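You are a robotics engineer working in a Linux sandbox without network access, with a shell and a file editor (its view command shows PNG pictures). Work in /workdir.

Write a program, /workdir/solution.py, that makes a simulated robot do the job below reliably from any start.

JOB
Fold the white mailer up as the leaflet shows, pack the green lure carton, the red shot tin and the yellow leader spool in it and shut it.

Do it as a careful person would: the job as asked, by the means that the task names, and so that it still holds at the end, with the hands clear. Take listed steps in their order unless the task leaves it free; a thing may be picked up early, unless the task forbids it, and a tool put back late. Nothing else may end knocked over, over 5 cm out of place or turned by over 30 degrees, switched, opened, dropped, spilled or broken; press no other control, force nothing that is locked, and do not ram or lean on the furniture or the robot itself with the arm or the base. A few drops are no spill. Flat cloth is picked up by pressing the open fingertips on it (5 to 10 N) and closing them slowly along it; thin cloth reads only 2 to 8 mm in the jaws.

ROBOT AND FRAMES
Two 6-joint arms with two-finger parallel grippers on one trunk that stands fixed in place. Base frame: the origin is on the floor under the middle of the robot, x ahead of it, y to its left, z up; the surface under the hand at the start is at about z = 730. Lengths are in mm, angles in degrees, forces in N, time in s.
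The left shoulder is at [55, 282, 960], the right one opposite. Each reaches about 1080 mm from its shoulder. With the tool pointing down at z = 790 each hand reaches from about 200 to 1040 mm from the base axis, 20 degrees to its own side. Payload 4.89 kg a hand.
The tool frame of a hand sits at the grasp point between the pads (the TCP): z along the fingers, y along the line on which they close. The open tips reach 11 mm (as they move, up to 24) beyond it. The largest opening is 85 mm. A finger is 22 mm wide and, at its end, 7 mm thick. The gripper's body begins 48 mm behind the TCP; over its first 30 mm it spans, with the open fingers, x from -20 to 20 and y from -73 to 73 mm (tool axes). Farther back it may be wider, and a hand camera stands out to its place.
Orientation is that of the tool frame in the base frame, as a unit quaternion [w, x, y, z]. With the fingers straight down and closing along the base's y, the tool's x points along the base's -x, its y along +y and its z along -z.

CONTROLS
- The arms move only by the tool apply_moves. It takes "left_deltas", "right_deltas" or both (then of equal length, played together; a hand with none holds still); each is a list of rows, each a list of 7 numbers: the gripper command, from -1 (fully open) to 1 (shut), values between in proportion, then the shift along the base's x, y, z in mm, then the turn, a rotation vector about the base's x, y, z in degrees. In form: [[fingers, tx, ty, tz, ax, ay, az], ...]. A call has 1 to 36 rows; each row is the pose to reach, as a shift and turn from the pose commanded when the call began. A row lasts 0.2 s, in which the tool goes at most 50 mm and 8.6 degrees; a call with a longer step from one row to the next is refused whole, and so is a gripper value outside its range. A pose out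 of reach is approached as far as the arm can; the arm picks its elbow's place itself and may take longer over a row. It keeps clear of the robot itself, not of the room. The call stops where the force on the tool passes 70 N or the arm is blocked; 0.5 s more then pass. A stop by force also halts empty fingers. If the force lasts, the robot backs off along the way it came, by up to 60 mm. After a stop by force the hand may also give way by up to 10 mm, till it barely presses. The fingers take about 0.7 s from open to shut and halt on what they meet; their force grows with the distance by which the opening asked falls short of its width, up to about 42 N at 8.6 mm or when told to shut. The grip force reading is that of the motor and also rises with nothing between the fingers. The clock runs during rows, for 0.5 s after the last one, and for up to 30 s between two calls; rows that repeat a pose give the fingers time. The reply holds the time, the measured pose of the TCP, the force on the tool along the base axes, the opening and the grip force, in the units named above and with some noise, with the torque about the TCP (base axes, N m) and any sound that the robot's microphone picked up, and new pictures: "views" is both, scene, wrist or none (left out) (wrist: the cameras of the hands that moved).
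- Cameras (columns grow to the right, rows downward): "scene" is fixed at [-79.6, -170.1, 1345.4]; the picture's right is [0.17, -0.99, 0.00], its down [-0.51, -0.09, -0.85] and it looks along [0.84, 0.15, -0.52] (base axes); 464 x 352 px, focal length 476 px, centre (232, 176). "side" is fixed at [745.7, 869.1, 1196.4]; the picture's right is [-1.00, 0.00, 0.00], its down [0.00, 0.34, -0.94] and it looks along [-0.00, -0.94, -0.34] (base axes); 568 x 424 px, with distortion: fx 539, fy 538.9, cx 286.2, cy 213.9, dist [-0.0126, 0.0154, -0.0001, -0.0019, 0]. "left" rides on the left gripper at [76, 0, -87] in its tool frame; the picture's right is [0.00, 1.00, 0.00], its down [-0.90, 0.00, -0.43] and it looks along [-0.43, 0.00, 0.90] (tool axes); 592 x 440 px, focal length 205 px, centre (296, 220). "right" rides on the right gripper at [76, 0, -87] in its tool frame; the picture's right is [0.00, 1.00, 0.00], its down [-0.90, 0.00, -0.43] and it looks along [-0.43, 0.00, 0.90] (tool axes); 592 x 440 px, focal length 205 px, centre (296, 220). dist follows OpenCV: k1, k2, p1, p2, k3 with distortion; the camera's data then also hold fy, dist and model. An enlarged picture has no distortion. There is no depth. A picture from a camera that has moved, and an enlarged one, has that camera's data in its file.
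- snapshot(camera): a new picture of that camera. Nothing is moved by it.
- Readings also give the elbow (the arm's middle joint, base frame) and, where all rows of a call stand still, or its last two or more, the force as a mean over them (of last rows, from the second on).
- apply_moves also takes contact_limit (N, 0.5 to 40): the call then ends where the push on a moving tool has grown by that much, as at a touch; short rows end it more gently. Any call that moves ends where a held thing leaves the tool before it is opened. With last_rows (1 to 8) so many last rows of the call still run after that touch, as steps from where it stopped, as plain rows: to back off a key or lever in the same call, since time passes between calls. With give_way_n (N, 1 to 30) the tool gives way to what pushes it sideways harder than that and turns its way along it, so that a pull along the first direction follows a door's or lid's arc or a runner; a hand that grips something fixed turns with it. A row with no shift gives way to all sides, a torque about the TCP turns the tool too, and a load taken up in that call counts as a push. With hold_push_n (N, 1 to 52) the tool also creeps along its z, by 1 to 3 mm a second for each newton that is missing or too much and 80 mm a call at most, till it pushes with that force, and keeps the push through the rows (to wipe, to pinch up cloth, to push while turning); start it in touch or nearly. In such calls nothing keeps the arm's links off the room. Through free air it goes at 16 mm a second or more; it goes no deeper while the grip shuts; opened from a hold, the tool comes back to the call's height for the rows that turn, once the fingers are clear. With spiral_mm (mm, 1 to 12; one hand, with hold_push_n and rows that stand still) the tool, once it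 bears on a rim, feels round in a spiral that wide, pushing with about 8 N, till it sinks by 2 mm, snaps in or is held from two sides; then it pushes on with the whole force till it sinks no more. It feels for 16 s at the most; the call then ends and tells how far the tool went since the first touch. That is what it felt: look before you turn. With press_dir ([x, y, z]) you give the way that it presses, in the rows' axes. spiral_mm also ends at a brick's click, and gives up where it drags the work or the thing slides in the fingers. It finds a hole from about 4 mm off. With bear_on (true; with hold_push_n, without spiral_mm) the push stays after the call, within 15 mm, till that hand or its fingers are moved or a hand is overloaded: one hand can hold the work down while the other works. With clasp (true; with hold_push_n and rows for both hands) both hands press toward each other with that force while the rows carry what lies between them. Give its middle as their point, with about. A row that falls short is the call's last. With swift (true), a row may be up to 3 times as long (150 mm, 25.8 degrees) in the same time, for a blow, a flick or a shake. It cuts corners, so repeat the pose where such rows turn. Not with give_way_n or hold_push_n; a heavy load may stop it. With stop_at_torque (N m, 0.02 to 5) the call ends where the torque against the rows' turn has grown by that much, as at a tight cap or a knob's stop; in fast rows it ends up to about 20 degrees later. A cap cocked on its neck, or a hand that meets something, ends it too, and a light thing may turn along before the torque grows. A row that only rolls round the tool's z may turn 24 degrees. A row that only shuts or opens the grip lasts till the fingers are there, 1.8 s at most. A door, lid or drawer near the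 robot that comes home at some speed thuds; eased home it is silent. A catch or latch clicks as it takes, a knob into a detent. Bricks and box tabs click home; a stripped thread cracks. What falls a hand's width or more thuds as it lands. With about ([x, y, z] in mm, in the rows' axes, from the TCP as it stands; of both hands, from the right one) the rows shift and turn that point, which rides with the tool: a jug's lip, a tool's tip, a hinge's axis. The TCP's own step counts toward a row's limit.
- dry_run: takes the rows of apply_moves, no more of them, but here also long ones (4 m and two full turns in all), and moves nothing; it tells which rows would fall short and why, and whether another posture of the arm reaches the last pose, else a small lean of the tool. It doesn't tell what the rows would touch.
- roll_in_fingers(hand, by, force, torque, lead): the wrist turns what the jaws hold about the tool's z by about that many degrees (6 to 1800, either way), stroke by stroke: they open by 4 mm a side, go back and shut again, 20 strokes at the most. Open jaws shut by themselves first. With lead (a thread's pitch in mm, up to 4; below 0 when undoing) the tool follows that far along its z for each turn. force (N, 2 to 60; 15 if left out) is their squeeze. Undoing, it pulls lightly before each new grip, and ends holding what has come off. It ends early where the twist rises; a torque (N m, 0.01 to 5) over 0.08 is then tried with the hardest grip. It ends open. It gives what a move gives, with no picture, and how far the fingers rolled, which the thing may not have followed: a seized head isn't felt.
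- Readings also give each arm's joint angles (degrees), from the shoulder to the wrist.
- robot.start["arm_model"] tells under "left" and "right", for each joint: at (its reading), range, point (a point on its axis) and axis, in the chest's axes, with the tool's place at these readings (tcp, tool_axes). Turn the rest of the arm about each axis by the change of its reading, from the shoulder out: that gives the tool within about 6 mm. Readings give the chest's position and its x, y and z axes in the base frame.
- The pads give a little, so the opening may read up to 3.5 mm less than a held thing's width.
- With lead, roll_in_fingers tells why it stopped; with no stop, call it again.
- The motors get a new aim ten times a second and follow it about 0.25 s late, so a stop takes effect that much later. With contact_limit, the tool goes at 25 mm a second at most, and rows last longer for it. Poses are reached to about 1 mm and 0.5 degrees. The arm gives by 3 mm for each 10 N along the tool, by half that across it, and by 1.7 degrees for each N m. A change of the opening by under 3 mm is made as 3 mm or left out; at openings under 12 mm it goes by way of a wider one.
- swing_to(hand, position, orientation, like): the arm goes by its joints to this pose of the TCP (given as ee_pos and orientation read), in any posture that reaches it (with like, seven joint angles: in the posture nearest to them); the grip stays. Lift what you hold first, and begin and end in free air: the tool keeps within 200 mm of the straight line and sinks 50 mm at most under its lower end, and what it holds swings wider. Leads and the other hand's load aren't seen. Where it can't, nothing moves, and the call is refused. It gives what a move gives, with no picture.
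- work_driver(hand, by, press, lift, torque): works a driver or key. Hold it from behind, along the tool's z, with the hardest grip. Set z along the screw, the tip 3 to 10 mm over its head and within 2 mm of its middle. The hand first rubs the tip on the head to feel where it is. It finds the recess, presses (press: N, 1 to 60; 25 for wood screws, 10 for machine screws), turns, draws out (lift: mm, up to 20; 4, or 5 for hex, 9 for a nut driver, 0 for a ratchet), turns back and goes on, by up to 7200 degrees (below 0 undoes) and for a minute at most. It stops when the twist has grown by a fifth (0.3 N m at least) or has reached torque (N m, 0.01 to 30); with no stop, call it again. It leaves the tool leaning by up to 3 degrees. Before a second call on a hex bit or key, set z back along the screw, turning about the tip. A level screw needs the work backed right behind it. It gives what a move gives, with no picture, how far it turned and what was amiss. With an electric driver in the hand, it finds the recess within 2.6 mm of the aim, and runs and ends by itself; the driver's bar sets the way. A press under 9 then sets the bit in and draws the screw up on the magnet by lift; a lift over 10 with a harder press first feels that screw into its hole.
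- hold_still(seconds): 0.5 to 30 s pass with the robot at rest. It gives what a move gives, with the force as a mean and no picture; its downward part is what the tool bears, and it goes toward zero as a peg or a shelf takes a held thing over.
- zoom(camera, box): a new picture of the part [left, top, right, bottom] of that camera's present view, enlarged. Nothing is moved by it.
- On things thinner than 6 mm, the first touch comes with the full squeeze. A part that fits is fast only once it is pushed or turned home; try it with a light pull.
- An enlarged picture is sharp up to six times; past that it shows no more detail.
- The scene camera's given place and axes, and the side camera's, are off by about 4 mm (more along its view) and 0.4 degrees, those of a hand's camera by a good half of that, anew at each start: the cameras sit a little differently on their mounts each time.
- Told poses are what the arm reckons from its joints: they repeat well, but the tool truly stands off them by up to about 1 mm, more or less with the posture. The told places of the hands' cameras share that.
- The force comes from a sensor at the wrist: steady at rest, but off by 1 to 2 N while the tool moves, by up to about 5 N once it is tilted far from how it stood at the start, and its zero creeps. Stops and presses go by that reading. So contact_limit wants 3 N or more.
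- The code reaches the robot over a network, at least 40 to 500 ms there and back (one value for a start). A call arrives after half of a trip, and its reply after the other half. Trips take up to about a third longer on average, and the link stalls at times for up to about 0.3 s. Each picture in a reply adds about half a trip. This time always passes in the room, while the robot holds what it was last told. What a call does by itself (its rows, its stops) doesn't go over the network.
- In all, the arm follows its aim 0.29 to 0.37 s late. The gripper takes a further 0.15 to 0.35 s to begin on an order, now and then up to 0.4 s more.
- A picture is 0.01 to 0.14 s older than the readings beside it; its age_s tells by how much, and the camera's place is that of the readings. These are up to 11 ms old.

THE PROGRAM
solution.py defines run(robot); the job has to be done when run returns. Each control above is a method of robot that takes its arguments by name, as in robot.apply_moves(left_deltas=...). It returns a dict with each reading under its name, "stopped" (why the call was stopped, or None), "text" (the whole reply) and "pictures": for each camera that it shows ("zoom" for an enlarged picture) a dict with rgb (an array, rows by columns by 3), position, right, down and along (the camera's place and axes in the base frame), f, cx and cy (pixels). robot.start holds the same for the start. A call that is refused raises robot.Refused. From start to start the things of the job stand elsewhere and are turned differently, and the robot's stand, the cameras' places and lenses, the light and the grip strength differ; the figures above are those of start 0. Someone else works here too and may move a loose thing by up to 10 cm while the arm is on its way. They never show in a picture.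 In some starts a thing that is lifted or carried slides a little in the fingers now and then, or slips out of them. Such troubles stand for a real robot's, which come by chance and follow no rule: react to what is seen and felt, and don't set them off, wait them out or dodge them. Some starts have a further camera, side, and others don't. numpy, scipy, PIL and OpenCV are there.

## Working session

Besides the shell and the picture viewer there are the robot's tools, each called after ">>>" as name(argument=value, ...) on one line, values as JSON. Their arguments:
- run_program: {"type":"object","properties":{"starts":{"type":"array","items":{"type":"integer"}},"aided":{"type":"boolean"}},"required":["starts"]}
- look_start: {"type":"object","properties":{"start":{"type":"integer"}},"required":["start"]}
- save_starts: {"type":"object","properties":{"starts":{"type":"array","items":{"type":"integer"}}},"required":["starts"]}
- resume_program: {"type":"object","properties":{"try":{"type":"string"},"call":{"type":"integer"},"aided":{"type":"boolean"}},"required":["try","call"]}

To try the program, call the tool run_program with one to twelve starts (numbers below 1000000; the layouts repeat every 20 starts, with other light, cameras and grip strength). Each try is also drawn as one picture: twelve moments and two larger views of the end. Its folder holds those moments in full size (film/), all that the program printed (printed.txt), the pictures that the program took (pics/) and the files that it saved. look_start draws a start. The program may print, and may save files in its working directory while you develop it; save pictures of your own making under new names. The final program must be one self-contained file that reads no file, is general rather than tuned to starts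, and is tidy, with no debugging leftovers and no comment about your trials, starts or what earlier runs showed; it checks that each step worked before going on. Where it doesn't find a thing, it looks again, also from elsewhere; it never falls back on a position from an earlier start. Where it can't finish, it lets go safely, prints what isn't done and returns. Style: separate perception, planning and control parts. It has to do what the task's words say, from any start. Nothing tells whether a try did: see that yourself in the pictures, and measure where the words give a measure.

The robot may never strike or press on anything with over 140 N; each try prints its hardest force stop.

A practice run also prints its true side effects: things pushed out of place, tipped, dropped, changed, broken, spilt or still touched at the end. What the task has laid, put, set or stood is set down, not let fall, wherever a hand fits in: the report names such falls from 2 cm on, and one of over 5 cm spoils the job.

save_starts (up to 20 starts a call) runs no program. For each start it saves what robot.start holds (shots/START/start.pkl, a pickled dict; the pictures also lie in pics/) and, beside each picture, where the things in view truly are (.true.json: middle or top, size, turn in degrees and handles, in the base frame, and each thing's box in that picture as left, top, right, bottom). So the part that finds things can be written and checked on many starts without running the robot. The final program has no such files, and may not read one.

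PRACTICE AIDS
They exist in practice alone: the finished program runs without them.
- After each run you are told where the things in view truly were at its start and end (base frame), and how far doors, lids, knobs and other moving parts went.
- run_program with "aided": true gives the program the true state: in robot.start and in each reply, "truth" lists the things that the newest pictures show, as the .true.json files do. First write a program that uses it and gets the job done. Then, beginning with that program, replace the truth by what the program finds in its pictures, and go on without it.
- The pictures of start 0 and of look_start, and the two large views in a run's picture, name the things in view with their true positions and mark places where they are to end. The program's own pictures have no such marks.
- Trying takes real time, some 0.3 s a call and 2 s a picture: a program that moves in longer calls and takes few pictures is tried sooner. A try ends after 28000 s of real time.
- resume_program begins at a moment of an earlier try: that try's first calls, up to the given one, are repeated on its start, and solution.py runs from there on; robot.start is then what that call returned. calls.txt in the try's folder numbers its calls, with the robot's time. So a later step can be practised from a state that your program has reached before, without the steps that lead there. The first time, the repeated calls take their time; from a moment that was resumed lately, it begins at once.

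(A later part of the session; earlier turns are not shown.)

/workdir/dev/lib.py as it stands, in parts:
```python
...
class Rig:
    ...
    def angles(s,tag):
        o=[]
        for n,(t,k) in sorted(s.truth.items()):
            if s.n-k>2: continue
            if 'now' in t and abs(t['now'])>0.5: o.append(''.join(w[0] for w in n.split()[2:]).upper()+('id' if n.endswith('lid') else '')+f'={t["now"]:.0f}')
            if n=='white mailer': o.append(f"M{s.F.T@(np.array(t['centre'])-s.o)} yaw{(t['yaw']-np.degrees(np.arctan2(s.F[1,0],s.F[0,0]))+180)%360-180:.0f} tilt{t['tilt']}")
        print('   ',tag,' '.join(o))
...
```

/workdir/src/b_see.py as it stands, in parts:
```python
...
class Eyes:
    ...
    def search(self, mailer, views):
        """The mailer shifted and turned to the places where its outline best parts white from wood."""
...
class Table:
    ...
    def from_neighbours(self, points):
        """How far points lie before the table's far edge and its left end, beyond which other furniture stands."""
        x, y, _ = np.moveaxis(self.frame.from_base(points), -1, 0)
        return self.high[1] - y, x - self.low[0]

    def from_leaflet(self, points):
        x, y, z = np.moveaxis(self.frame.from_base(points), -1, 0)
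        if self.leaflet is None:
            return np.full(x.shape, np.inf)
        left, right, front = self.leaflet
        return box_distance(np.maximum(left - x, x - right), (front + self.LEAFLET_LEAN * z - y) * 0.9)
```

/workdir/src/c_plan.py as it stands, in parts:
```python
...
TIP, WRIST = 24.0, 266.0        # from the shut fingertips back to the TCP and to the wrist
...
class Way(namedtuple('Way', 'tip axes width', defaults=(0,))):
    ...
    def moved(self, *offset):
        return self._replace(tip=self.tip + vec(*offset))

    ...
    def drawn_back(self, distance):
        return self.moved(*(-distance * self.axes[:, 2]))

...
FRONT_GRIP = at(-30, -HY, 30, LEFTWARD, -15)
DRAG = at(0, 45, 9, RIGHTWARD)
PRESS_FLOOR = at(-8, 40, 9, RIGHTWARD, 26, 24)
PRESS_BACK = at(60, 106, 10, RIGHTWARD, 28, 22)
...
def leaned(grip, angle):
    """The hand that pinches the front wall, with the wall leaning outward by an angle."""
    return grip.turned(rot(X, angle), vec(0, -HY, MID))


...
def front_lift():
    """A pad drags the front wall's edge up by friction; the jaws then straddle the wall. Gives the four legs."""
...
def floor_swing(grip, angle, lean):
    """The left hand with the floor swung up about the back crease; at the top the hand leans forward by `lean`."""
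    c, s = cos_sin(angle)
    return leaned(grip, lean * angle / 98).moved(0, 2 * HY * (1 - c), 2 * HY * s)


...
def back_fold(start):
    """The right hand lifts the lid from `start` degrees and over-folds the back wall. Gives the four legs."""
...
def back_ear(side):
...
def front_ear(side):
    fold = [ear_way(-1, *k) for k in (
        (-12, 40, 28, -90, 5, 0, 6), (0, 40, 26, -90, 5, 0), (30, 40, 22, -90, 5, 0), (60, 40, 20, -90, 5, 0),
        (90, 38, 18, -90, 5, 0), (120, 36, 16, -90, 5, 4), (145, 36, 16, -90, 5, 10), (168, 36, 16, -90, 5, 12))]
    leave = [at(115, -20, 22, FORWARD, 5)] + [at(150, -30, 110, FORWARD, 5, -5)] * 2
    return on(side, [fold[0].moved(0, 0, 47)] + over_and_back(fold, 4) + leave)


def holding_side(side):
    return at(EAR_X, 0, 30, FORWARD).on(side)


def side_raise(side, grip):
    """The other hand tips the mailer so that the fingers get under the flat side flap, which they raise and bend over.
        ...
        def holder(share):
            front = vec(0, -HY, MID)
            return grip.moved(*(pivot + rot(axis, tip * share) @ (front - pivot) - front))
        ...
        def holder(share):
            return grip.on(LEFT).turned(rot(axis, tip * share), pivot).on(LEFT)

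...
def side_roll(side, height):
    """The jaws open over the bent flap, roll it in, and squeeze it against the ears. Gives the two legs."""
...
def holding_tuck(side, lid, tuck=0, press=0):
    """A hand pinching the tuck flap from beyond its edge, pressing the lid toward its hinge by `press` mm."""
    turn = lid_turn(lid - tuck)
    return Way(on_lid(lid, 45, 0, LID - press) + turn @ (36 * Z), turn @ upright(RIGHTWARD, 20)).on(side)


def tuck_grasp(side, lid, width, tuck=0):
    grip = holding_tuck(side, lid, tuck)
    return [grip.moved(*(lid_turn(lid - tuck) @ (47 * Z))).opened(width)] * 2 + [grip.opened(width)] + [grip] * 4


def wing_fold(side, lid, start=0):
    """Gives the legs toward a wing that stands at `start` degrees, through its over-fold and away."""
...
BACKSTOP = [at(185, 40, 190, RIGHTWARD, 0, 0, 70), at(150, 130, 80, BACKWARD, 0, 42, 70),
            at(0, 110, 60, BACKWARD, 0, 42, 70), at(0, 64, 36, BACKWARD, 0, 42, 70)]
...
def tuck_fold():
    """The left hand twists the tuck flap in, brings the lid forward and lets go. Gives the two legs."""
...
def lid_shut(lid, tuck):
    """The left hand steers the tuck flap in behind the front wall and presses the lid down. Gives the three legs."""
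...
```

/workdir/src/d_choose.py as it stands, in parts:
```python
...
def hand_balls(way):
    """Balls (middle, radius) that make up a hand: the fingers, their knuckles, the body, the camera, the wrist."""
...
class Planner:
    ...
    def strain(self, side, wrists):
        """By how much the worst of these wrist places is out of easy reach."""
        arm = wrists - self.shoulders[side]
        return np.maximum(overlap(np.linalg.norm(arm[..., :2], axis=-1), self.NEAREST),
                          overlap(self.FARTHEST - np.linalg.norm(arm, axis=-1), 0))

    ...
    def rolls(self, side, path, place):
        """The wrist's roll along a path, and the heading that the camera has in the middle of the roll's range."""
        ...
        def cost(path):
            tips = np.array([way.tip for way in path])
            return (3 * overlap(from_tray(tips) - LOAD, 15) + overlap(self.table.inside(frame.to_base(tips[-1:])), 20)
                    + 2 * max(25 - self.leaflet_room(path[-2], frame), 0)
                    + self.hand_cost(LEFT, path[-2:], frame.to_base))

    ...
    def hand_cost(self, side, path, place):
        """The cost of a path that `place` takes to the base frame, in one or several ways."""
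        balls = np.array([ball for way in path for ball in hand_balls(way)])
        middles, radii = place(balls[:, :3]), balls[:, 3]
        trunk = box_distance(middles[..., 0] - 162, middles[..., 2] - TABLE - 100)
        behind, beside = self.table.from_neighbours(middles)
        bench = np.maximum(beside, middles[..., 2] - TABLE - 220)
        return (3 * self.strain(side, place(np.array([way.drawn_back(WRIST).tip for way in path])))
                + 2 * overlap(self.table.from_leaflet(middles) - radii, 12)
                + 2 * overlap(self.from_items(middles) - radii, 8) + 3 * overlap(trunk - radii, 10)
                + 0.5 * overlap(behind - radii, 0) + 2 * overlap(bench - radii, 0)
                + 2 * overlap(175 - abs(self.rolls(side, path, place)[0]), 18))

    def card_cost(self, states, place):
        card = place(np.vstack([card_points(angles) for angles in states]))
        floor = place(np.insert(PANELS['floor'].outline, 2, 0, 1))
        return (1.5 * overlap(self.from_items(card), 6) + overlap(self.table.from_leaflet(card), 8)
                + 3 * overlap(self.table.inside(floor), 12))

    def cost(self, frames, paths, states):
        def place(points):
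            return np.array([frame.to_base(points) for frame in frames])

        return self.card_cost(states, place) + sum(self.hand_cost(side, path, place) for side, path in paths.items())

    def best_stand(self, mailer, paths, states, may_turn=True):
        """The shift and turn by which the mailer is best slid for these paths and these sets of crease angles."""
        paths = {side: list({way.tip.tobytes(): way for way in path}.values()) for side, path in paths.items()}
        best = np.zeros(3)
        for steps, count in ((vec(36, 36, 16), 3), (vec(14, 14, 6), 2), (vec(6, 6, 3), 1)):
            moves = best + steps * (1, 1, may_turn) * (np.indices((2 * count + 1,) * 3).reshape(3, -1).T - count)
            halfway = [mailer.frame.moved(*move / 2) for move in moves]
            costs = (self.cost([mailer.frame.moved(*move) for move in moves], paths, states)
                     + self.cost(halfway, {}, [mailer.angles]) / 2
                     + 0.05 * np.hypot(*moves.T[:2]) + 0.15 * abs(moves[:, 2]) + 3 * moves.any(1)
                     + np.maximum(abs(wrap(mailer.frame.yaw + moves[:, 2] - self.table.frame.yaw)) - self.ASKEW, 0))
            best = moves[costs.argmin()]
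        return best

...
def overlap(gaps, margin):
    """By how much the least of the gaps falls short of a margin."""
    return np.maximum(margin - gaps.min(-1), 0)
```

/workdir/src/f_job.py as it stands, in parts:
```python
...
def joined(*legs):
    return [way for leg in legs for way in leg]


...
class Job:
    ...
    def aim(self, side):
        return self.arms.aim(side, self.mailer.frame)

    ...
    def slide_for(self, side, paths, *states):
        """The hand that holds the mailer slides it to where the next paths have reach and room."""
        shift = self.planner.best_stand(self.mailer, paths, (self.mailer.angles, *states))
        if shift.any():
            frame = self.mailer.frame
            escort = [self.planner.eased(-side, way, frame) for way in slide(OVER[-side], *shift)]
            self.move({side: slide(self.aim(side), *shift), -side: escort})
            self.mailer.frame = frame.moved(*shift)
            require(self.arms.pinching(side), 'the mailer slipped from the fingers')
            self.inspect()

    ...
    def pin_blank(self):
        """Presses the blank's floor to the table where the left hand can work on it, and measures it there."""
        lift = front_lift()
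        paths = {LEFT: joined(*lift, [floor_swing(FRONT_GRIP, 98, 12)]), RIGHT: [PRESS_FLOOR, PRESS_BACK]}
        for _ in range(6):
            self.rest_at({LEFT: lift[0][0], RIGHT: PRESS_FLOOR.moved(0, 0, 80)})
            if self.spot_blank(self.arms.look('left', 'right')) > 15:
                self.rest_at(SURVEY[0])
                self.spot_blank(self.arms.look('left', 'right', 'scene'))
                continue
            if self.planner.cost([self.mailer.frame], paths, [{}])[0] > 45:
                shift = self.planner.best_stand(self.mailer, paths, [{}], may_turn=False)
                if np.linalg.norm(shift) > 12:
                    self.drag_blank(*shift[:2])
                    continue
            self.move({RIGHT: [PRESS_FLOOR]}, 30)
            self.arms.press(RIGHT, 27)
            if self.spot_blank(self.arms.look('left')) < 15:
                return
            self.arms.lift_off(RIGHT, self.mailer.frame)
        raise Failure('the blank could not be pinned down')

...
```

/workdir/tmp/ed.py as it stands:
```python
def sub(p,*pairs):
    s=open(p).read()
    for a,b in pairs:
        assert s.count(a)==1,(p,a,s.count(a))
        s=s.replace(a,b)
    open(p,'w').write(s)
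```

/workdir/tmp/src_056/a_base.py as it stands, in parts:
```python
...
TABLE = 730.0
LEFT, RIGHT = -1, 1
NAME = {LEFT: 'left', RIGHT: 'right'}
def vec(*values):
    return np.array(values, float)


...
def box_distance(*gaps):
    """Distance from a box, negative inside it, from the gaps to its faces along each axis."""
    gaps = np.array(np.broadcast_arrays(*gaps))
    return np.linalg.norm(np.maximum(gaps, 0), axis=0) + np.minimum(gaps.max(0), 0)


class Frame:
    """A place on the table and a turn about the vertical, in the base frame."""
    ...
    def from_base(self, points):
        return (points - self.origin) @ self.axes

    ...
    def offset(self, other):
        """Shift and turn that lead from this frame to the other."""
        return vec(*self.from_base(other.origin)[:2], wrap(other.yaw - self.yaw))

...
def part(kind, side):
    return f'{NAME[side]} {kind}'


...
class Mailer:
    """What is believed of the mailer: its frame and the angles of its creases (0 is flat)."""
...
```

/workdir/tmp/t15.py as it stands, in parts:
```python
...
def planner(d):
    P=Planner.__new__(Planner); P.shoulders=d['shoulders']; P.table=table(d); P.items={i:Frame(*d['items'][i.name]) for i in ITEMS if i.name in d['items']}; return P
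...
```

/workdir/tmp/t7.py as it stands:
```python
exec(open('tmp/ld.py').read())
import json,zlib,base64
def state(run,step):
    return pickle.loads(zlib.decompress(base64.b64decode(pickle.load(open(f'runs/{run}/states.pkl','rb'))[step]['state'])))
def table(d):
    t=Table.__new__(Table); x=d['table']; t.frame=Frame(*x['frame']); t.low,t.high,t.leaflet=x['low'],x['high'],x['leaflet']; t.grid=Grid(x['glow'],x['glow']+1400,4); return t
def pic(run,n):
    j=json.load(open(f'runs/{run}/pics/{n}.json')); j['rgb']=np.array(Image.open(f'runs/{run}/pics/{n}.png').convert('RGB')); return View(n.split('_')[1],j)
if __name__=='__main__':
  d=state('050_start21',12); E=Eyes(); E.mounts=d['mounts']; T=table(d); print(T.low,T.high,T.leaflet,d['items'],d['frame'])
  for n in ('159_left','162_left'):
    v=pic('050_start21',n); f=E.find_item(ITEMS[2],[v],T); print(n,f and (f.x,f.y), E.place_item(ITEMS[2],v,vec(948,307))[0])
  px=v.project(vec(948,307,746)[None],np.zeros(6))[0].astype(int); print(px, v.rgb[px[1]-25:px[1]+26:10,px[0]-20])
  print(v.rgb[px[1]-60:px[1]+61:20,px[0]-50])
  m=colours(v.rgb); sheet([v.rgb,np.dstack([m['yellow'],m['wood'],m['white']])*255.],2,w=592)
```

>>> run_program(starts=[78,98,93,72], aided=true)

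```text
start 78: the program ran to its end; ended at 554 s after 236 calls; force stops 0; side effects: ign chart was pushed out of place; picture: runs/057_start78/film.png
truly, at the start (base frame, mm): white mailer middle [362.0, 234.0, 731.0], turned -104.0 degrees; green lure carton middle [320.0, 570.0, 738.0], turned 169.0 degrees; white mailer inside top [366.0, 233.0, 733.0], turned -104.0 degrees; red shot tin middle [433.0, 619.0, 738.0], turned -45.0 degrees; yellow leader spool middle [316.0, 650.0, 738.0], turned 95.0 degrees; white mailer right lid wing middle [507.0, 90.0, 731.0], turned to 0.0 degrees (shut 90.0, open 0.0); white mailer right back ear middle [419.0, 102.0, 731.0], turned to 0.0 degrees (shut 90.0, open 0.0); white mailer left inner wall middle [409.0, 423.0, 731.0], turned to 0.0 degrees (shut 90.0, open 0.0); white mailer right wall top middle [324.0, 79.0, 731.0], turned to 0.0 degrees (shut 90.0, open 0.0); white mailer left wall top middle [400.0, 390.0, 731.0], turned to 0.0 degrees (shut 90.0, open 0.0); white mailer right inner wall middle [316.0, 46.0, 731.0], turned to 0.0 degrees (shut 90.0, open 0.0); white mailer right outer wall middle [332.0, 113.0, 731.0], turned to -0.0 degrees (shut 90.0, open 0.0); white mailer lid middle [532.0, 193.0, 731.0], turned to -0.0 degrees (shut 90.0, open 0.0); white mailer left front ear middle [306.0, 367.0, 731.0], turned to -0.0 degrees (shut 90.0, open 0.0); white mailer left outer wall middle [392.0, 356.0, 731.0], turned to -0.0 degrees (shut 90.0, open 0.0); white mailer back wall middle [448.0, 213.0, 731.0], turned to -0.0 degrees (shut 90.0, open 0.0)
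truly, at the end (base frame, mm): white mailer middle [515.0, 102.0, 731.0], turned -122.0 degrees; green lure carton middle [516.0, 103.0, 741.0], turned 59.0 degrees; white mailer inside top [519.0, 100.0, 733.0], turned -122.0 degrees; red shot tin middle [514.0, 101.0, 758.0], turned -121.0 degrees; yellow leader spool middle [516.0, 101.0, 774.0], turned -27.0 degrees; white mailer left wall top middle [563.0, 179.0, 794.0], turned to 93.2 degrees (shut 90.0, open 0.0); white mailer right wall top middle [468.0, 26.0, 794.0], turned to 91.7 degrees (shut 90.0, open 0.0); white mailer left front ear middle [536.0, 196.0, 762.0], turned to 89.5 degrees (shut 90.0, open 0.0); white mailer left lid wing middle [558.0, 170.0, 770.0], turned to 94.2 degrees (shut 90.0, open 0.0); white mailer left outer wall middle [565.0, 182.0, 763.0], turned to 89.6 degrees (shut 90.0, open 0.0); white mailer left inner wall middle [561.0, 176.0, 763.0], turned to 86.1 degrees (shut 90.0, open 0.0); white mailer right back ear middle [494.0, 10.0, 761.0], turned to 89.5 degrees (shut 90.0, open 0.0); white mailer right outer wall middle [466.0, 23.0, 763.0], turned to 89.6 degrees (shut 90.0, open 0.0); white mailer right lid wing middle [474.0, 34.0, 770.0], turned to 94.0 degrees (shut 90.0, open 0.0); white mailer left back ear middle [589.0, 163.0, 761.0], turned to 89.5 degrees (shut 90.0, open 0.0); white mailer right inner wall middle [470.0, 29.0, 763.0], turned to 87.7 degrees (shut 90.0, open 0.0)
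truly, parts that move: white mailer right lid wing turns from 90 (shut) to 0 (open) degrees: 0 at the start, 0 to 94.3 on the way, 94 at the end; white mailer right back ear turns from 90 (shut) to 0 (open) degrees: 0 at the start, -75.4 to 92 on the way, 89.5 at the end; white mailer left inner wall turns from 90 (shut) to 0 (open) degrees: 0 at the start, 0 to 100.1 on the way, 86.1 at the end; white mailer right wall top turns from 90 (shut) to 0 (open) degrees: 0 at the start, 0 to 98.7 on the way, 91.7 at the end; white mailer left wall top turns from 90 (shut) to 0 (open) degrees: 0 at the start, -0.1 to 99 on the way, 93.2 at the end; white mailer right inner wall turns from 90 (shut) to 0 (open) degrees: 0 at the start, 0 to 96.9 on the way, 87.7 at the end; white mailer right outer wall turns from 90 (shut) to 0 (open) degrees: -0 at the start, -0 to 90.4 on the way, 89.6 at the end; white mailer lid turns from 90 (shut) to 0 (open) degrees: -0 at the start, -77.6 to 90.5 on the way, 90.5 at the end
   !209 stopped in row 25 (right hand): the arm was blocked; the commanded pose is now the measured one
FAILED folding the tuck flap 209 Failure('an arm could not follow its path') ['fold_tuck:1680', 'move:1788', 'move:1282', 'move:1218']
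   now [-0.6 -0.1 -0.8] RW94 RBE90 RT92 LT93 RI88 RO90 li10 ba90 LBE90 LW94 tu2 [3.2, 70.4]
0@0 1@6 2@40 3@49 4@65 5@74 6@84 7@93 8@102 9@111 10@122 11@143 12@164 13@185 14@199 15@208 16@228
END 236 552.1

start 98: the program ran to its end; ended at 436 s after 222 calls; force stops 0; side effects: none; picture: runs/057_start98/film.png
truly, at the start (base frame, mm): white mailer middle [362.0, 234.0, 731.0], turned -104.0 degrees; green lure carton middle [320.0, 570.0, 738.0], turned 169.0 degrees; white mailer inside top [366.0, 233.0, 733.0], turned -104.0 degrees; red shot tin middle [433.0, 619.0, 738.0], turned -45.0 degrees; yellow leader spool middle [316.0, 650.0, 738.0], turned 95.0 degrees; white mailer right lid wing middle [507.0, 90.0, 731.0], turned to 0.0 degrees (shut 90.0, open 0.0); white mailer tuck flap middle [612.0, 173.0, 731.0], turned to -0.0 degrees (shut 90.0, open 0.0); white mailer lid middle [532.0, 193.0, 731.0], turned to -0.0 degrees (shut 90.0, open 0.0); white mailer right back ear middle [419.0, 102.0, 731.0], turned to 0.0 degrees (shut 90.0, open 0.0); white mailer back wall middle [448.0, 213.0, 731.0], turned to -0.0 degrees (shut 90.0, open 0.0); white mailer right outer wall middle [332.0, 113.0, 731.0], turned to -0.0 degrees (shut 90.0, open 0.0); white mailer right wall top middle [324.0, 79.0, 731.0], turned to 0.0 degrees (shut 90.0, open 0.0); white mailer right inner wall middle [316.0, 46.0, 731.0], turned to 0.0 degrees (shut 90.0, open 0.0); white mailer left lid wing middle [557.0, 295.0, 731.0], turned to 0.0 degrees (shut 90.0, open 0.0); arbor press ram middle [560.0, 1150.0, 1047.0], slid to 55.6 (shut 0.0, open 56.0); white mailer left back ear middle [474.0, 325.0, 731.0], turned to 0.0 degrees (shut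 90.0, open 0.0)
truly, at the end (base frame, mm): white mailer middle [462.0, 101.0, 731.0], turned -135.0 degrees; green lure carton middle [461.0, 100.0, 741.0], turned 46.0 degrees; white mailer inside top [465.0, 98.0, 733.0], turned -135.0 degrees; red shot tin middle [463.0, 102.0, 758.0], turned -134.0 degrees; yellow leader spool middle [462.0, 101.0, 774.0], turned -39.0 degrees; white mailer left wall top middle [526.0, 165.0, 794.0], turned to 91.8 degrees (shut 90.0, open 0.0); white mailer right wall top middle [399.0, 37.0, 794.0], turned to 91.6 degrees (shut 90.0, open 0.0); white mailer left front ear middle [503.0, 187.0, 762.0], turned to 89.5 degrees (shut 90.0, open 0.0); white mailer left lid wing middle [519.0, 158.0, 769.0], turned to 94.0 degrees (shut 90.0, open 0.0); white mailer left outer wall middle [528.0, 167.0, 763.0], turned to 89.6 degrees (shut 90.0, open 0.0); white mailer left inner wall middle [523.0, 162.0, 763.0], turned to 87.6 degrees (shut 90.0, open 0.0); white mailer right back ear middle [421.0, 15.0, 761.0], turned to 89.5 degrees (shut 90.0, open 0.0); white mailer right outer wall middle [396.0, 35.0, 763.0], turned to 89.6 degrees (shut 90.0, open 0.0); white mailer right lid wing middle [406.0, 43.0, 769.0], turned to 94.1 degrees (shut 90.0, open 0.0); white mailer right inner wall middle [401.0, 40.0, 763.0], turned to 87.7 degrees (shut 90.0, open 0.0); white mailer left back ear middle [548.0, 143.0, 761.0], turned to 89.5 degrees (shut 90.0, open 0.0)
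truly, parts that move: white mailer right lid wing turns from 90 (shut) to 0 (open) degrees: 0 at the start, 0 to 94.4 on the way, 94.1 at the end; white mailer tuck flap turns from 90 (shut) to 0 (open) degrees: -0 at the start, -0 to 113.3 on the way, 88.8 at the end; white mailer lid turns from 90 (shut) to 0 (open) degrees: -0 at the start, -78.2 to 90.8 on the way, 90.8 at the end; white mailer right back ear turns from 90 (shut) to 0 (open) degrees: 0 at the start, -76.3 to 92.6 on the way, 89.5 at the end; white mailer back wall turns from 90 (shut) to 0 (open) degrees: -0 at the start, -0.1 to 162.5 on the way, 91.2 at the end; white mailer right outer wall turns from 90 (shut) to 0 (open) degrees: -0 at the start, -0 to 90.5 on the way, 89.6 at the end; white mailer right wall top turns from 90 (shut) to 0 (open) degrees: 0 at the start, 0 to 98.8 on the way, 91.6 at the end; white mailer right inner wall turns from 90 (shut) to 0 (open) degrees: 0 at the start, 0 to 104.7 on the way, 87.7 at the end
   look118 reckon[-0.4  1.5 -0.3] | vision[-1.1  0.5 -0.4] li-31(-39) a0.72
0@0 1@6 2@40 3@49 4@65 5@74 6@84 7@93 8@102 9@111 10@122 11@143 12@164 13@185 14@199 15@208 16@214
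END 222 435.3

start 93: the program ran to its end; ended at 464 s after 194 calls; force stops 0; side effects: none; picture: runs/057_start93/film.png
truly, at the start (base frame, mm): white mailer middle [610.0, -49.0, 731.0], turned -146.0 degrees; green lure carton middle [904.0, 83.0, 738.0], turned 41.0 degrees; white mailer inside top [612.0, -53.0, 733.0], turned -146.0 degrees; red shot tin middle [937.0, 296.0, 738.0], turned 56.0 degrees; yellow leader spool middle [870.0, 205.0, 738.0], turned -94.0 degrees; white mailer right outer wall middle [506.0, -120.0, 731.0], turned to -0.0 degrees (shut 90.0, open 0.0); white mailer right back ear middle [564.0, -186.0, 731.0], turned to 0.0 degrees (shut 90.0, open 0.0); white mailer right wall top middle [478.0, -140.0, 731.0], turned to 0.0 degrees (shut 90.0, open 0.0); white mailer right inner wall middle [449.0, -159.0, 731.0], turned to 0.0 degrees (shut 90.0, open 0.0); white mailer back wall middle [659.0, -122.0, 731.0], turned to -0.0 degrees (shut 90.0, open 0.0); white mailer right front ear middle [466.0, -43.0, 731.0], turned to -0.0 degrees (shut 90.0, open 0.0); white mailer right lid wing middle [621.0, -253.0, 731.0], turned to 0.0 degrees (shut 90.0, open 0.0); white mailer front wall middle [560.0, 23.0, 731.0], turned to 0.0 degrees (shut 90.0, open 0.0); white mailer lid middle [708.0, -193.0, 731.0], turned to -0.0 degrees (shut 90.0, open 0.0); white mailer left back ear middle [753.0, -56.0, 731.0], turned to 0.0 degrees (shut 90.0, open 0.0); white mailer left outer wall middle [713.0, 21.0, 731.0], turned to -0.0 degrees (shut 90.0, open 0.0)
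truly, at the end (base frame, mm): white mailer middle [599.0, -25.0, 731.0], turned -142.0 degrees; green lure carton middle [598.0, -26.0, 741.0], turned 37.0 degrees; white mailer inside top [602.0, -28.0, 733.0], turned -142.0 degrees; red shot tin middle [600.0, -23.0, 758.0], turned 39.0 degrees; yellow leader spool middle [599.0, -23.0, 774.0], turned -56.0 degrees; white mailer left wall top middle [670.0, 30.0, 794.0], turned to 93.4 degrees (shut 90.0, open 0.0); white mailer right wall top middle [528.0, -81.0, 794.0], turned to 91.4 degrees (shut 90.0, open 0.0); white mailer left front ear middle [651.0, 55.0, 762.0], turned to 89.5 degrees (shut 90.0, open 0.0); white mailer left lid wing middle [663.0, 23.0, 770.0], turned to 94.1 degrees (shut 90.0, open 0.0); white mailer left outer wall middle [673.0, 32.0, 763.0], turned to 89.6 degrees (shut 90.0, open 0.0); white mailer left inner wall middle [667.0, 28.0, 763.0], turned to 85.9 degrees (shut 90.0, open 0.0); white mailer right back ear middle [547.0, -105.0, 761.0], turned to 89.5 degrees (shut 90.0, open 0.0); white mailer right outer wall middle [525.0, -83.0, 763.0], turned to 89.6 degrees (shut 90.0, open 0.0); white mailer right lid wing middle [536.0, -75.0, 770.0], turned to 94.0 degrees (shut 90.0, open 0.0); white mailer left back ear middle [689.0, 5.0, 761.0], turned to 89.5 degrees (shut 90.0, open 0.0); white mailer right inner wall middle [531.0, -78.0, 763.0], turned to 88.0 degrees (shut 90.0, open 0.0)
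truly, parts that move: white mailer right outer wall turns from 90 (shut) to 0 (open) degrees: -0 at the start, -0 to 90.5 on the way, 89.6 at the end; white mailer right back ear turns from 90 (shut) to 0 (open) degrees: 0 at the start, -76 to 92.4 on the way, 89.5 at the end; white mailer right wall top turns from 90 (shut) to 0 (open) degrees: 0 at the start, 0 to 98.6 on the way, 91.4 at the end; white mailer right inner wall turns from 90 (shut) to 0 (open) degrees: 0 at the start, 0 to 104.7 on the way, 88 at the end; white mailer back wall turns from 90 (shut) to 0 (open) degrees: -0 at the start, -0 to 162.4 on the way, 91.2 at the end; white mailer right front ear turns from 90 (shut) to 0 (open) degrees: -0 at the start, -0 to 92.2 on the way, 89.5 at the end; white mailer right lid wing turns from 90 (shut) to 0 (open) degrees: 0 at the start, 0 to 94.3 on the way, 94 at the end; white mailer front wall turns from 90 (shut) to 0 (open) degrees: 0 at the start, 0 to 91.2 on the way, 89.2 at the end
   look39 reckon[ 0.5  1.  -0.1] | vision[ 0.4  0.6 -0. ] ba84(85) li-32(-39) a0.86
0@0 1@6 2@17 3@26 4@39 5@45 6@55 7@64 8@73 9@83 10@94 11@115 12@136 13@157 14@171 15@180 16@186
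END 194 462.3

start 72: the program ran to its end; ended at 405 s after 194 calls; force stops 0; side effects: none; picture: runs/057_start72/film.png
truly, at the start (base frame, mm): white mailer middle [458.0, -162.0, 731.0], turned -127.0 degrees; green lure carton middle [697.0, 87.0, 738.0], turned -16.0 degrees; white mailer inside top [461.0, -164.0, 733.0], turned -127.0 degrees; red shot tin middle [750.0, -27.0, 738.0], turned 144.0 degrees; yellow leader spool middle [833.0, 61.0, 738.0], turned 64.0 degrees; white mailer right lid wing middle [534.0, -352.0, 731.0], turned to 0.0 degrees (shut 90.0, open 0.0); white mailer lid middle [597.0, -267.0, 731.0], turned to -0.0 degrees (shut 90.0, open 0.0); white mailer right back ear middle [458.0, -306.0, 731.0], turned to 0.0 degrees (shut 90.0, open 0.0); white mailer back wall middle [528.0, -215.0, 731.0], turned to -0.0 degrees (shut 90.0, open 0.0); white mailer tuck flap middle [663.0, -317.0, 731.0], turned to -0.0 degrees (shut 90.0, open 0.0); white mailer right outer wall middle [383.0, -262.0, 731.0], turned to -0.0 degrees (shut 90.0, open 0.0); white mailer right wall top middle [362.0, -289.0, 731.0], turned to 0.0 degrees (shut 90.0, open 0.0); white mailer left lid wing middle [661.0, -184.0, 731.0], turned to 0.0 degrees (shut 90.0, open 0.0); white mailer right inner wall middle [341.0, -317.0, 731.0], turned to 0.0 degrees (shut 90.0, open 0.0); white mailer left back ear middle [597.0, -123.0, 731.0], turned to 0.0 degrees (shut 90.0, open 0.0); white mailer left inner wall middle [575.0, -7.0, 731.0], turned to 0.0 degrees (shut 90.0, open 0.0)
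truly, at the end (base frame, mm): white mailer middle [521.0, -130.0, 731.0], turned -153.0 degrees; green lure carton middle [523.0, -128.0, 741.0], turned 28.0 degrees; white mailer inside top [523.0, -133.0, 733.0], turned -153.0 degrees; red shot tin middle [520.0, -130.0, 758.0], turned -153.0 degrees; yellow leader spool middle [522.0, -129.0, 774.0], turned 90.0 degrees; white mailer left wall top middle [601.0, -89.0, 794.0], turned to 92.9 degrees (shut 90.0, open 0.0); white mailer right wall top middle [441.0, -171.0, 794.0], turned to 91.9 degrees (shut 90.0, open 0.0); white mailer left front ear middle [587.0, -60.0, 762.0], turned to 89.5 degrees (shut 90.0, open 0.0); white mailer left lid wing middle [593.0, -94.0, 769.0], turned to 94.1 degrees (shut 90.0, open 0.0); white mailer left outer wall middle [604.0, -87.0, 763.0], turned to 89.6 degrees (shut 90.0, open 0.0); white mailer left inner wall middle [598.0, -90.0, 763.0], turned to 86.4 degrees (shut 90.0, open 0.0); white mailer right back ear middle [455.0, -198.0, 761.0], turned to 89.5 degrees (shut 90.0, open 0.0); white mailer right outer wall middle [438.0, -173.0, 763.0], turned to 89.6 degrees (shut 90.0, open 0.0); white mailer right lid wing middle [450.0, -167.0, 769.0], turned to 94.1 degrees (shut 90.0, open 0.0); white mailer right inner wall middle [444.0, -169.0, 763.0], turned to 87.5 degrees (shut 90.0, open 0.0); white mailer left back ear middle [615.0, -116.0, 761.0], turned to 89.5 degrees (shut 90.0, open 0.0)
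truly, parts that move: white mailer right lid wing turns from 90 (shut) to 0 (open) degrees: 0 at the start, 0 to 94.4 on the way, 94.1 at the end; white mailer lid turns from 90 (shut) to 0 (open) degrees: -0 at the start, -76.8 to 91.2 on the way, 91.2 at the end; white mailer right back ear turns from 90 (shut) to 0 (open) degrees: 0 at the start, -72.8 to 93 on the way, 89.5 at the end; white mailer back wall turns from 90 (shut) to 0 (open) degrees: -0 at the start, -0 to 161.6 on the way, 91.2 at the end; white mailer tuck flap turns from 90 (shut) to 0 (open) degrees: -0 at the start, -0 to 113.5 on the way, 88.4 at the end; white mailer right outer wall turns from 90 (shut) to 0 (open) degrees: -0 at the start, -0 to 90.4 on the way, 89.6 at the end; white mailer right wall top turns from 90 (shut) to 0 (open) degrees: 0 at the start, 0 to 94.1 on the way, 91.9 at the end; white mailer left lid wing turns from 90 (shut) to 0 (open) degrees: 0 at the start, 0 to 94.3 on the way, 94.1 at the end
   look44 reckon[-1.7  1.1  0.1] | vision[-1.5  1.1  0. ] ba84(84) li-31(-38) a0.81
0@0 1@6 2@17 3@26 4@41 5@50 6@59 7@68 8@74 9@83 10@94 11@115 12@136 13@157 14@171 15@180 16@186
END 194 404.5
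```

View /workdir/runs/057_start78/film.png

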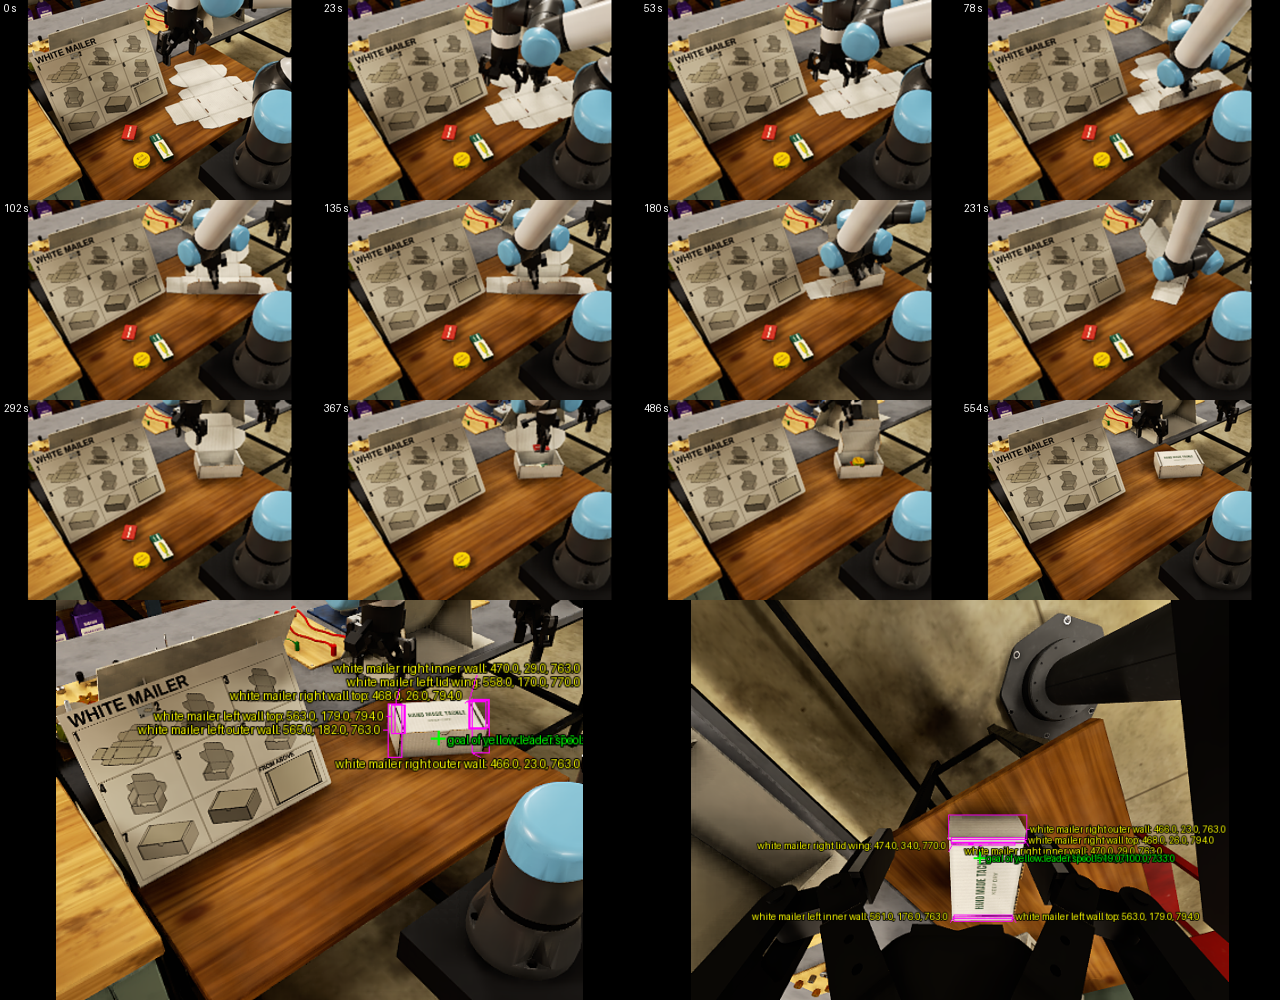

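```bash
cd /workdir; cat > tmp/t18.py <<'E'
import sys; sys.argv=sys.argv[:1]
exec(open('tmp/t15.py').read())
def terms(P,side,path,F):
    place=F.to_base
    balls=np.array([b for w in path for b in hand_balls(w)]); m,r=place(balls[:,:3]),balls[:,3]
    trunk=box_distance(m[...,0]-162,m[...,2]-TABLE-100); behind,beside=P.table.from_neighbours(m)
    return dict(strain=P.strain(side,place(np.array([w.drawn_back(WRIST).tip for w in path]))),leaf=overlap(P.table.from_leaflet(m)-r,12),trunk=overlap(trunk-r,10),behind=overlap(behind-r,0),roll=overlap(175-abs(P.rolls(side,path,place)[0]),18))
READY={RIGHT: joined(tuck_grasp(RIGHT, 128, 60), [holding_tuck(RIGHT, 78)], *wing_fold(RIGHT, 78), BACKSTOP),
            LEFT: joined(*wing_fold(LEFT, 85), tuck_grasp(LEFT, 78, 40), *tuck_fold(), *lid_shut(80, 56))}
def show(P,paths,F): return ' | '.join(NAME[s][0]+' '+' '.join(f'{k}{v:.0f}' for k,v in terms(P,s,p,F).items() if v>0.5) for s,p in paths.items())
if __name__=='x':
  for r in sorted(glob.glob('runs/05[0-7]_start*'),key=lambda r:int(r.split('start')[1])%20):
    r=r[5:]
    try: d=state(r,10)
    except Exception: continue
    P=planner(d); F=Frame(*d['frame']); print(r,P.table.frame.offset(F).round(),P.table.high[1].round(),show(P,READY,F))
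  d=state('057_start78',10); P=planner(d); print({s:P.table.frame.from_base(v) for s,v in P.shoulders.items()})
E
python3 tmp/t18.py; grep -n "slide" runs/057_start78/moves.txt runs/057_start98/moves.txt
```

```text
050_start21 [-42. -46.  -7.] 331.0 r  | l 
054_start21 [ -3. -43.  -7.] 331.0 r  | l 
050_start22 [-39. -40.  -6.] 345.0 r  | l 
055_start44 [ -74. -104.   -4.] 283.0 r  | l 
056_start85 [ 92. -26.  -0.] 359.0 r behind7 | l 
055_start65 [ 53. -11.   6.] 359.0 r behind35 | l 
050_start25 [123. -20.   1.] 359.0 r behind17 | l 
054_start46 [ 45. -69. -12.] 303.0 r  | l 
050_start27 [ 25. -96.  -6.] 281.0 r  | l 
050_start28 [-42. -83.  -5.] 300.0 r  | l 
050_start29 [-16. -19.  -7.] 360.0 r  | l 
050_start30 [ -0. -82.  -5.] 297.0 r behind1 | l 
054_start51 [ 10. -53.  -2.] 339.0 r  | l 
057_start72 [-66.  22. -18.] 359.0 r  | l 
055_start52 [-113.    3.  -13.] 359.0 r  | l 
057_start93 [ -8. -27.  -7.] 351.0 r  | l 
054_start53 [-18. -25. -11.] 351.0 r  | l 
055_start53 [ 32. -11.  -9.] 351.0 r behind4 | l 
056_start73 [ 33. -14. -11.] 351.0 r  | l 
054_start54 [ -3. -71.   0.] 317.0 r behind6 | l 
056_start75 [  3. -68.  -1.] 328.0 r  | l 
054_start56 [-47. -35. -10.] 334.0 r  | l 
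054_start57 [-17.  -3. -11.] 359.0 r  | l 
056_start78 [100. 158. -33.] 356.0 r behind105 | l behind49
057_start98 [133.  98. -44.] 352.0 r behind14 | l behind22
050_start38 [138.  91. -46.] 353.0 r behind1 | l behind18 roll1
057_start78 [130. 152. -33.] 356.0 r behind98 | l behind44
054_start59 [-18. -86.  -2.] 305.0 r  | l 
{-1: array([-186.7, -302.9,  230.1]), 1: array([ 653.3, -302.9,  230.1])}
runs/057_start78/moves.txt:31:   slide [ 15.  36. -26.]
runs/057_start78/moves.txt:47:   slide [-14.  28.  20.]
runs/057_start78/moves.txt:70:   slide [43. 66. 48.]
runs/057_start78/moves.txt:88:   slide [  2.   3. -62.]
runs/057_start98/moves.txt:31:   slide [ 35.  31. -26.]
runs/057_start98/moves.txt:47:   slide [-15.  58.  10.]
runs/057_start98/moves.txt:71:   slide [ 55. -44. -16.]
runs/057_start98/moves.txt:89:   slide [-31.  35.  -0.]
```

```bash
cd /workdir; python3 - <<'E'
exec(open('tmp/ed.py').read())
sub('src/d_choose.py',
("+ 0.5 * overlap(behind - radii, 0) + 2 * overlap(bench - radii, 0)\n",
 "+ 0.5 * overlap(behind - radii, 0) + 2 * overlap(behind - radii, -25) + 2 * overlap(bench - radii, 0)\n"),
('''    def best_stand(self, mailer, paths, states, may_turn=True):
        """The shift and turn by which the mailer is best slid for these paths and these sets of crease angles."""
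        paths = {side: list({way.tip.tobytes(): way for way in path}.values()) for side, path in paths.items()}
        best = np.zeros(3)
        for steps, count in ((vec(36, 36, 16), 3), (vec(14, 14, 6), 2), (vec(6, 6, 3), 1)):
            moves = best + steps * (1, 1, may_turn) * (np.indices((2 * count + 1,) * 3).reshape(3, -1).T - count)
            halfway = [mailer.frame.moved(*move / 2) for move in moves]
            costs = (self.cost([mailer.frame.moved(*move) for move in moves], paths, states)
                     + self.cost(halfway, {}, [mailer.angles]) / 2
''','''    def best_stand(self, mailer, holder, paths, states, may_turn=True):
        """The shift and turn by which the holder best slides the mailer for these paths and sets of crease angles."""
        paths = {side: list({way.tip.tobytes(): way for way in path + holder.get(side, [])}.values())
                 for side, path in paths.items()}
        best = np.zeros(3)
        for steps, count in ((vec(36, 36, 18), 3), (vec(24, 24, 10), 2), (vec(12, 12, 6), 2), (vec(6, 6, 3), 1)):
            moves = best + steps * (1, 1, may_turn) * (np.indices((2 * count + 1,) * 3).reshape(3, -1).T - count)
            halfway = [mailer.frame.moved(*move / 2) for move in moves]
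            costs = (self.cost([mailer.frame.moved(*move) for move in moves], paths, states)
                     + self.cost(halfway, holder, [mailer.angles]) / 2
'''))
sub('src/f_job.py',
("shift = self.planner.best_stand(self.mailer, paths, (self.mailer.angles, *states))","shift = self.planner.best_stand(self.mailer, {side: [self.aim(side)]}, paths, (self.mailer.angles, *states))"),
("shift = self.planner.best_stand(self.mailer, paths, [{}], may_turn=False)","shift = self.planner.best_stand(self.mailer, {RIGHT: [DRAG]}, paths, [{}], may_turn=False)"))
E
cat > tmp/t19.py <<'E'
import sys; args=sys.argv[1:]; sys.argv=sys.argv[:1]
src=open('tmp/t18.py').read().split("if __name__=='x'")[0]; exec(src)
from multiprocessing import Pool
def one(r):
    d=state(r,1); P=planner(d); l=P.table.leaflet; P.table.leaflet=(l[1]-420,l[1],l[2]); M=Mailer(Frame(*d['frame']),{}); out=[]
    def go(tag,holder,paths,*states,turn=True):
        t=time.time(); s=P.best_stand(M,holder,paths,(M.angles,*states),turn); M.frame=M.frame.moved(*s)
        out.append(f'  {tag} {s} -> {P.table.frame.offset(M.frame).round()} card{P.card_cost([M.angles,*states],M.frame.to_base):.0f} {show(P,paths,M.frame)} t{time.time()-t:.1f}')
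    paths = {LEFT: joined(*front_lift(), [floor_swing(FRONT_GRIP, 98, 12)]), RIGHT: [PRESS_FLOOR, PRESS_BACK]}
    for _ in range(3):
        if P.cost([M.frame],paths,[{}])[0]>45: go('drag',{RIGHT:[DRAG]},paths,turn=False)
    M.angles={'front':90,'back':39}; raised={'back':86,'lid':-37,'left back ear':-35,'right back ear':-35}; g=FRONT_GRIP
    go('back',{LEFT:[g]},{LEFT:[leaned(g,25),g],RIGHT:joined(*back_fold(39))},raised); M.angles|=raised
    for side,g in((RIGHT,FRONT_GRIP),(LEFT,holding_side(RIGHT))):
        legs=side_raise(side,g); w=joined(back_ear(side),front_ear(side),*(l[0] for l in legs),*side_roll(side,80))
        go(NAME[side],{-side:[g]},{side:w,-side:joined(*(l[1] for l in legs))})
        M.angles|={part(k,side):90 for k in('outer','top','inner','back ear','front ear')}
    go('ready',{RIGHT:[g]},READY)
    return r,out
runs={}
for r in sorted(glob.glob('runs/0[45]*_start*')):
    r=r[5:]
    try: d=state(r,1); d['table']['glow']
    except Exception: continue
    n=int(r.split('start')[1]); runs[n%20 if n%20!=18 else n]=r
with Pool(4) as p:
    for r,out in p.map(one,[runs[k] for k in sorted(runs) if not args or str(k) in args]):
        bad=[o for o in out if args or re.search(r'(strain|leaf|trunk|behind|roll)\d\d|card[1-9]\d|drag',o)]
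        print(r,' '.join(o.split('->')[1].split(']')[0]+']' for o in out).replace('  ',' ').replace('.',''),out[-1].split()[-1]); 
        for o in bad: print(o)
E
OMP_NUM_THREADS=1 OPENBLAS_NUM_THREADS=1 python3 tmp/t19.py
```

```text
Traceback (most recent call last):
  File "/workdir/tmp/t19.py", line 27, in <module>
    for r,out in p.map(one,[runs[k] for k in sorted(runs) if not args or str(k) in args]):
                 ~~~~~^^^^^^^^^^^^^^^^^^^^^^^^^^^^^^^^^^^^^^^^^^^^^^^^^^^^^^^^^^^^^^^^^^^
_pickle.PicklingError: Can't pickle <function one at 0x7fd730d93740>: import of module 'x' failed
```

```bash
cd /workdir; sed -i "s/^from multiprocessing import Pool/from multiprocessing import Pool; __name__='__main__'/" tmp/t19.py; OMP_NUM_THREADS=1 OPENBLAS_NUM_THREADS=1 python3 tmp/t19.py
```

```text
049_start0  [ 0  0 -14] [ -6  1 -14] [ -3 -12 -12] [ 3 -13 -8] t0.4
054_start21  [ -4 -30 -7] [ -4 -30 -7] [ -4 -30 -7] [ -4 -36 -10] t0.4
050_start22  [ 10 -14 -9] [ 5 -7 1] [ 5 -7 1] [-24 -43 -2] t0.4
049_start3  [ 0 0 -7] [-24  3  1] [-24  3  1] [-24 -9 -9] t0.4
055_start44  [ 13 -91 -3] [-147 -52  8] [-147 -52  8] [-107 -83 -10] t0.5
  right [-162.   30.   11.] -> [-147.  -52.    8.] card11 r  | l  t0.5
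  left [0. 0. 0.] -> [-147.  -52.    8.] card11 l  | r  t0.4
056_start85  [ -1 -12 -4] [ -1 -12 -4] [ -1 -12  5] [126 -20  2] t0.5
  ready [126. -18.  -3.] -> [126. -20.   2.] card0 r behind18 | l  t0.5
054_start46  [ 14 -52 -12] [ 2 -49 -12] [ 49 -59 -12] [ 49 -59 -12] t0.4
050_start27  [ 27 -79 -7] [ 5 -64 -7] [ 28 -67 -7] [ 31 -92 -7] t0.5
050_start28  [ 0 -66 -5] [ -6 -65 -5] [ -6 -65 -5] [ -7 -83 -5] t0.5
050_start29  [ 1 -6 -6] [-22  8 -6] [-22  8 -6] [-23  2 -13] t0.4
050_start30  [ 31 -56 -12] [-19 -2 -8] [ 40 -53 -8] [ 0 -78 -8] t0.5
054_start51  [ 0  0 -20] [ -6  2 -20] [ 30 -24 -2] [ -1 -53  1] t0.4
057_start72  [-5 -7 -5] [-65 -2  9] [-65 -2  9] [-66  4 -13] t0.5
057_start93  [ 0  0 -11] [ 0  0 -11] [ 4 -13 -11] [ 4 -13 -11] t0.4
054_start54  [ 0 -48 -5] [ 0 -48 -5] [ 0 -48 -5] [ 5 -66 -5] t0.5
056_start75  [-12 -50 -1] [-12 -50 -1] [-12 -50 -1] [-13 -62 -1] t0.4
054_start56  [ 25 -17 -18] [-32 39  0] [64 9 0] [-50 -39 -8] t0.4
054_start57  [ -5 -12 -3] [-17  0  3] [-17  0  3] [-22 -6 -10] t0.3
049_start18  [ 58 35 -14] [131 55 -35] [124 118 -30] [138 192 21] [140 90 -47] t0.5
  drag [48. 48.  0.] -> [ 58.  35. -14.] card0 l  | r  t0.3
  ready [-36. -96. -68.] -> [140.  90. -47.] card0 r  | l behind20 roll1 t0.5
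054_start59  [ 2 -72 -2] [-22 -72 -2] [-22 -72 -2] [-22 -84 -3] t0.3
050_start38  [ 54 42 -14] [113 59 -35] [111 119 -29] [133 59 -41] [139 93 -46] t0.4
  drag [42. 54.  0.] -> [ 54.  42. -14.] card0 l  | r  t0.3
  ready [-18.  30.  -5.] -> [139.  93. -46.] card1 r behind4 | l behind20 roll1 t0.4
057_start78  [ 32 54 -14] [107 61 -36] [115 114 -28] [135 164 26] [135 84 -48] t0.2
  drag [18. 60.  0.] -> [ 32.  54. -14.] card0 l  | r  t0.2
  ready [-36. -72. -74.] -> [135.  84. -48.] card0 r  | l behind11 roll3 t0.2
057_start98  [ 58 35 -14] [119 58 -35] [108 116 -29] [124 46 -44] [140 89 -47] t0.5
  drag [48. 48.  0.] -> [ 58.  35. -14.] card0 l  | r  t0.3
  ready [-18.  42.  -3.] -> [140.  89. -47.] card4 r  | l behind18 roll1 t0.5
```

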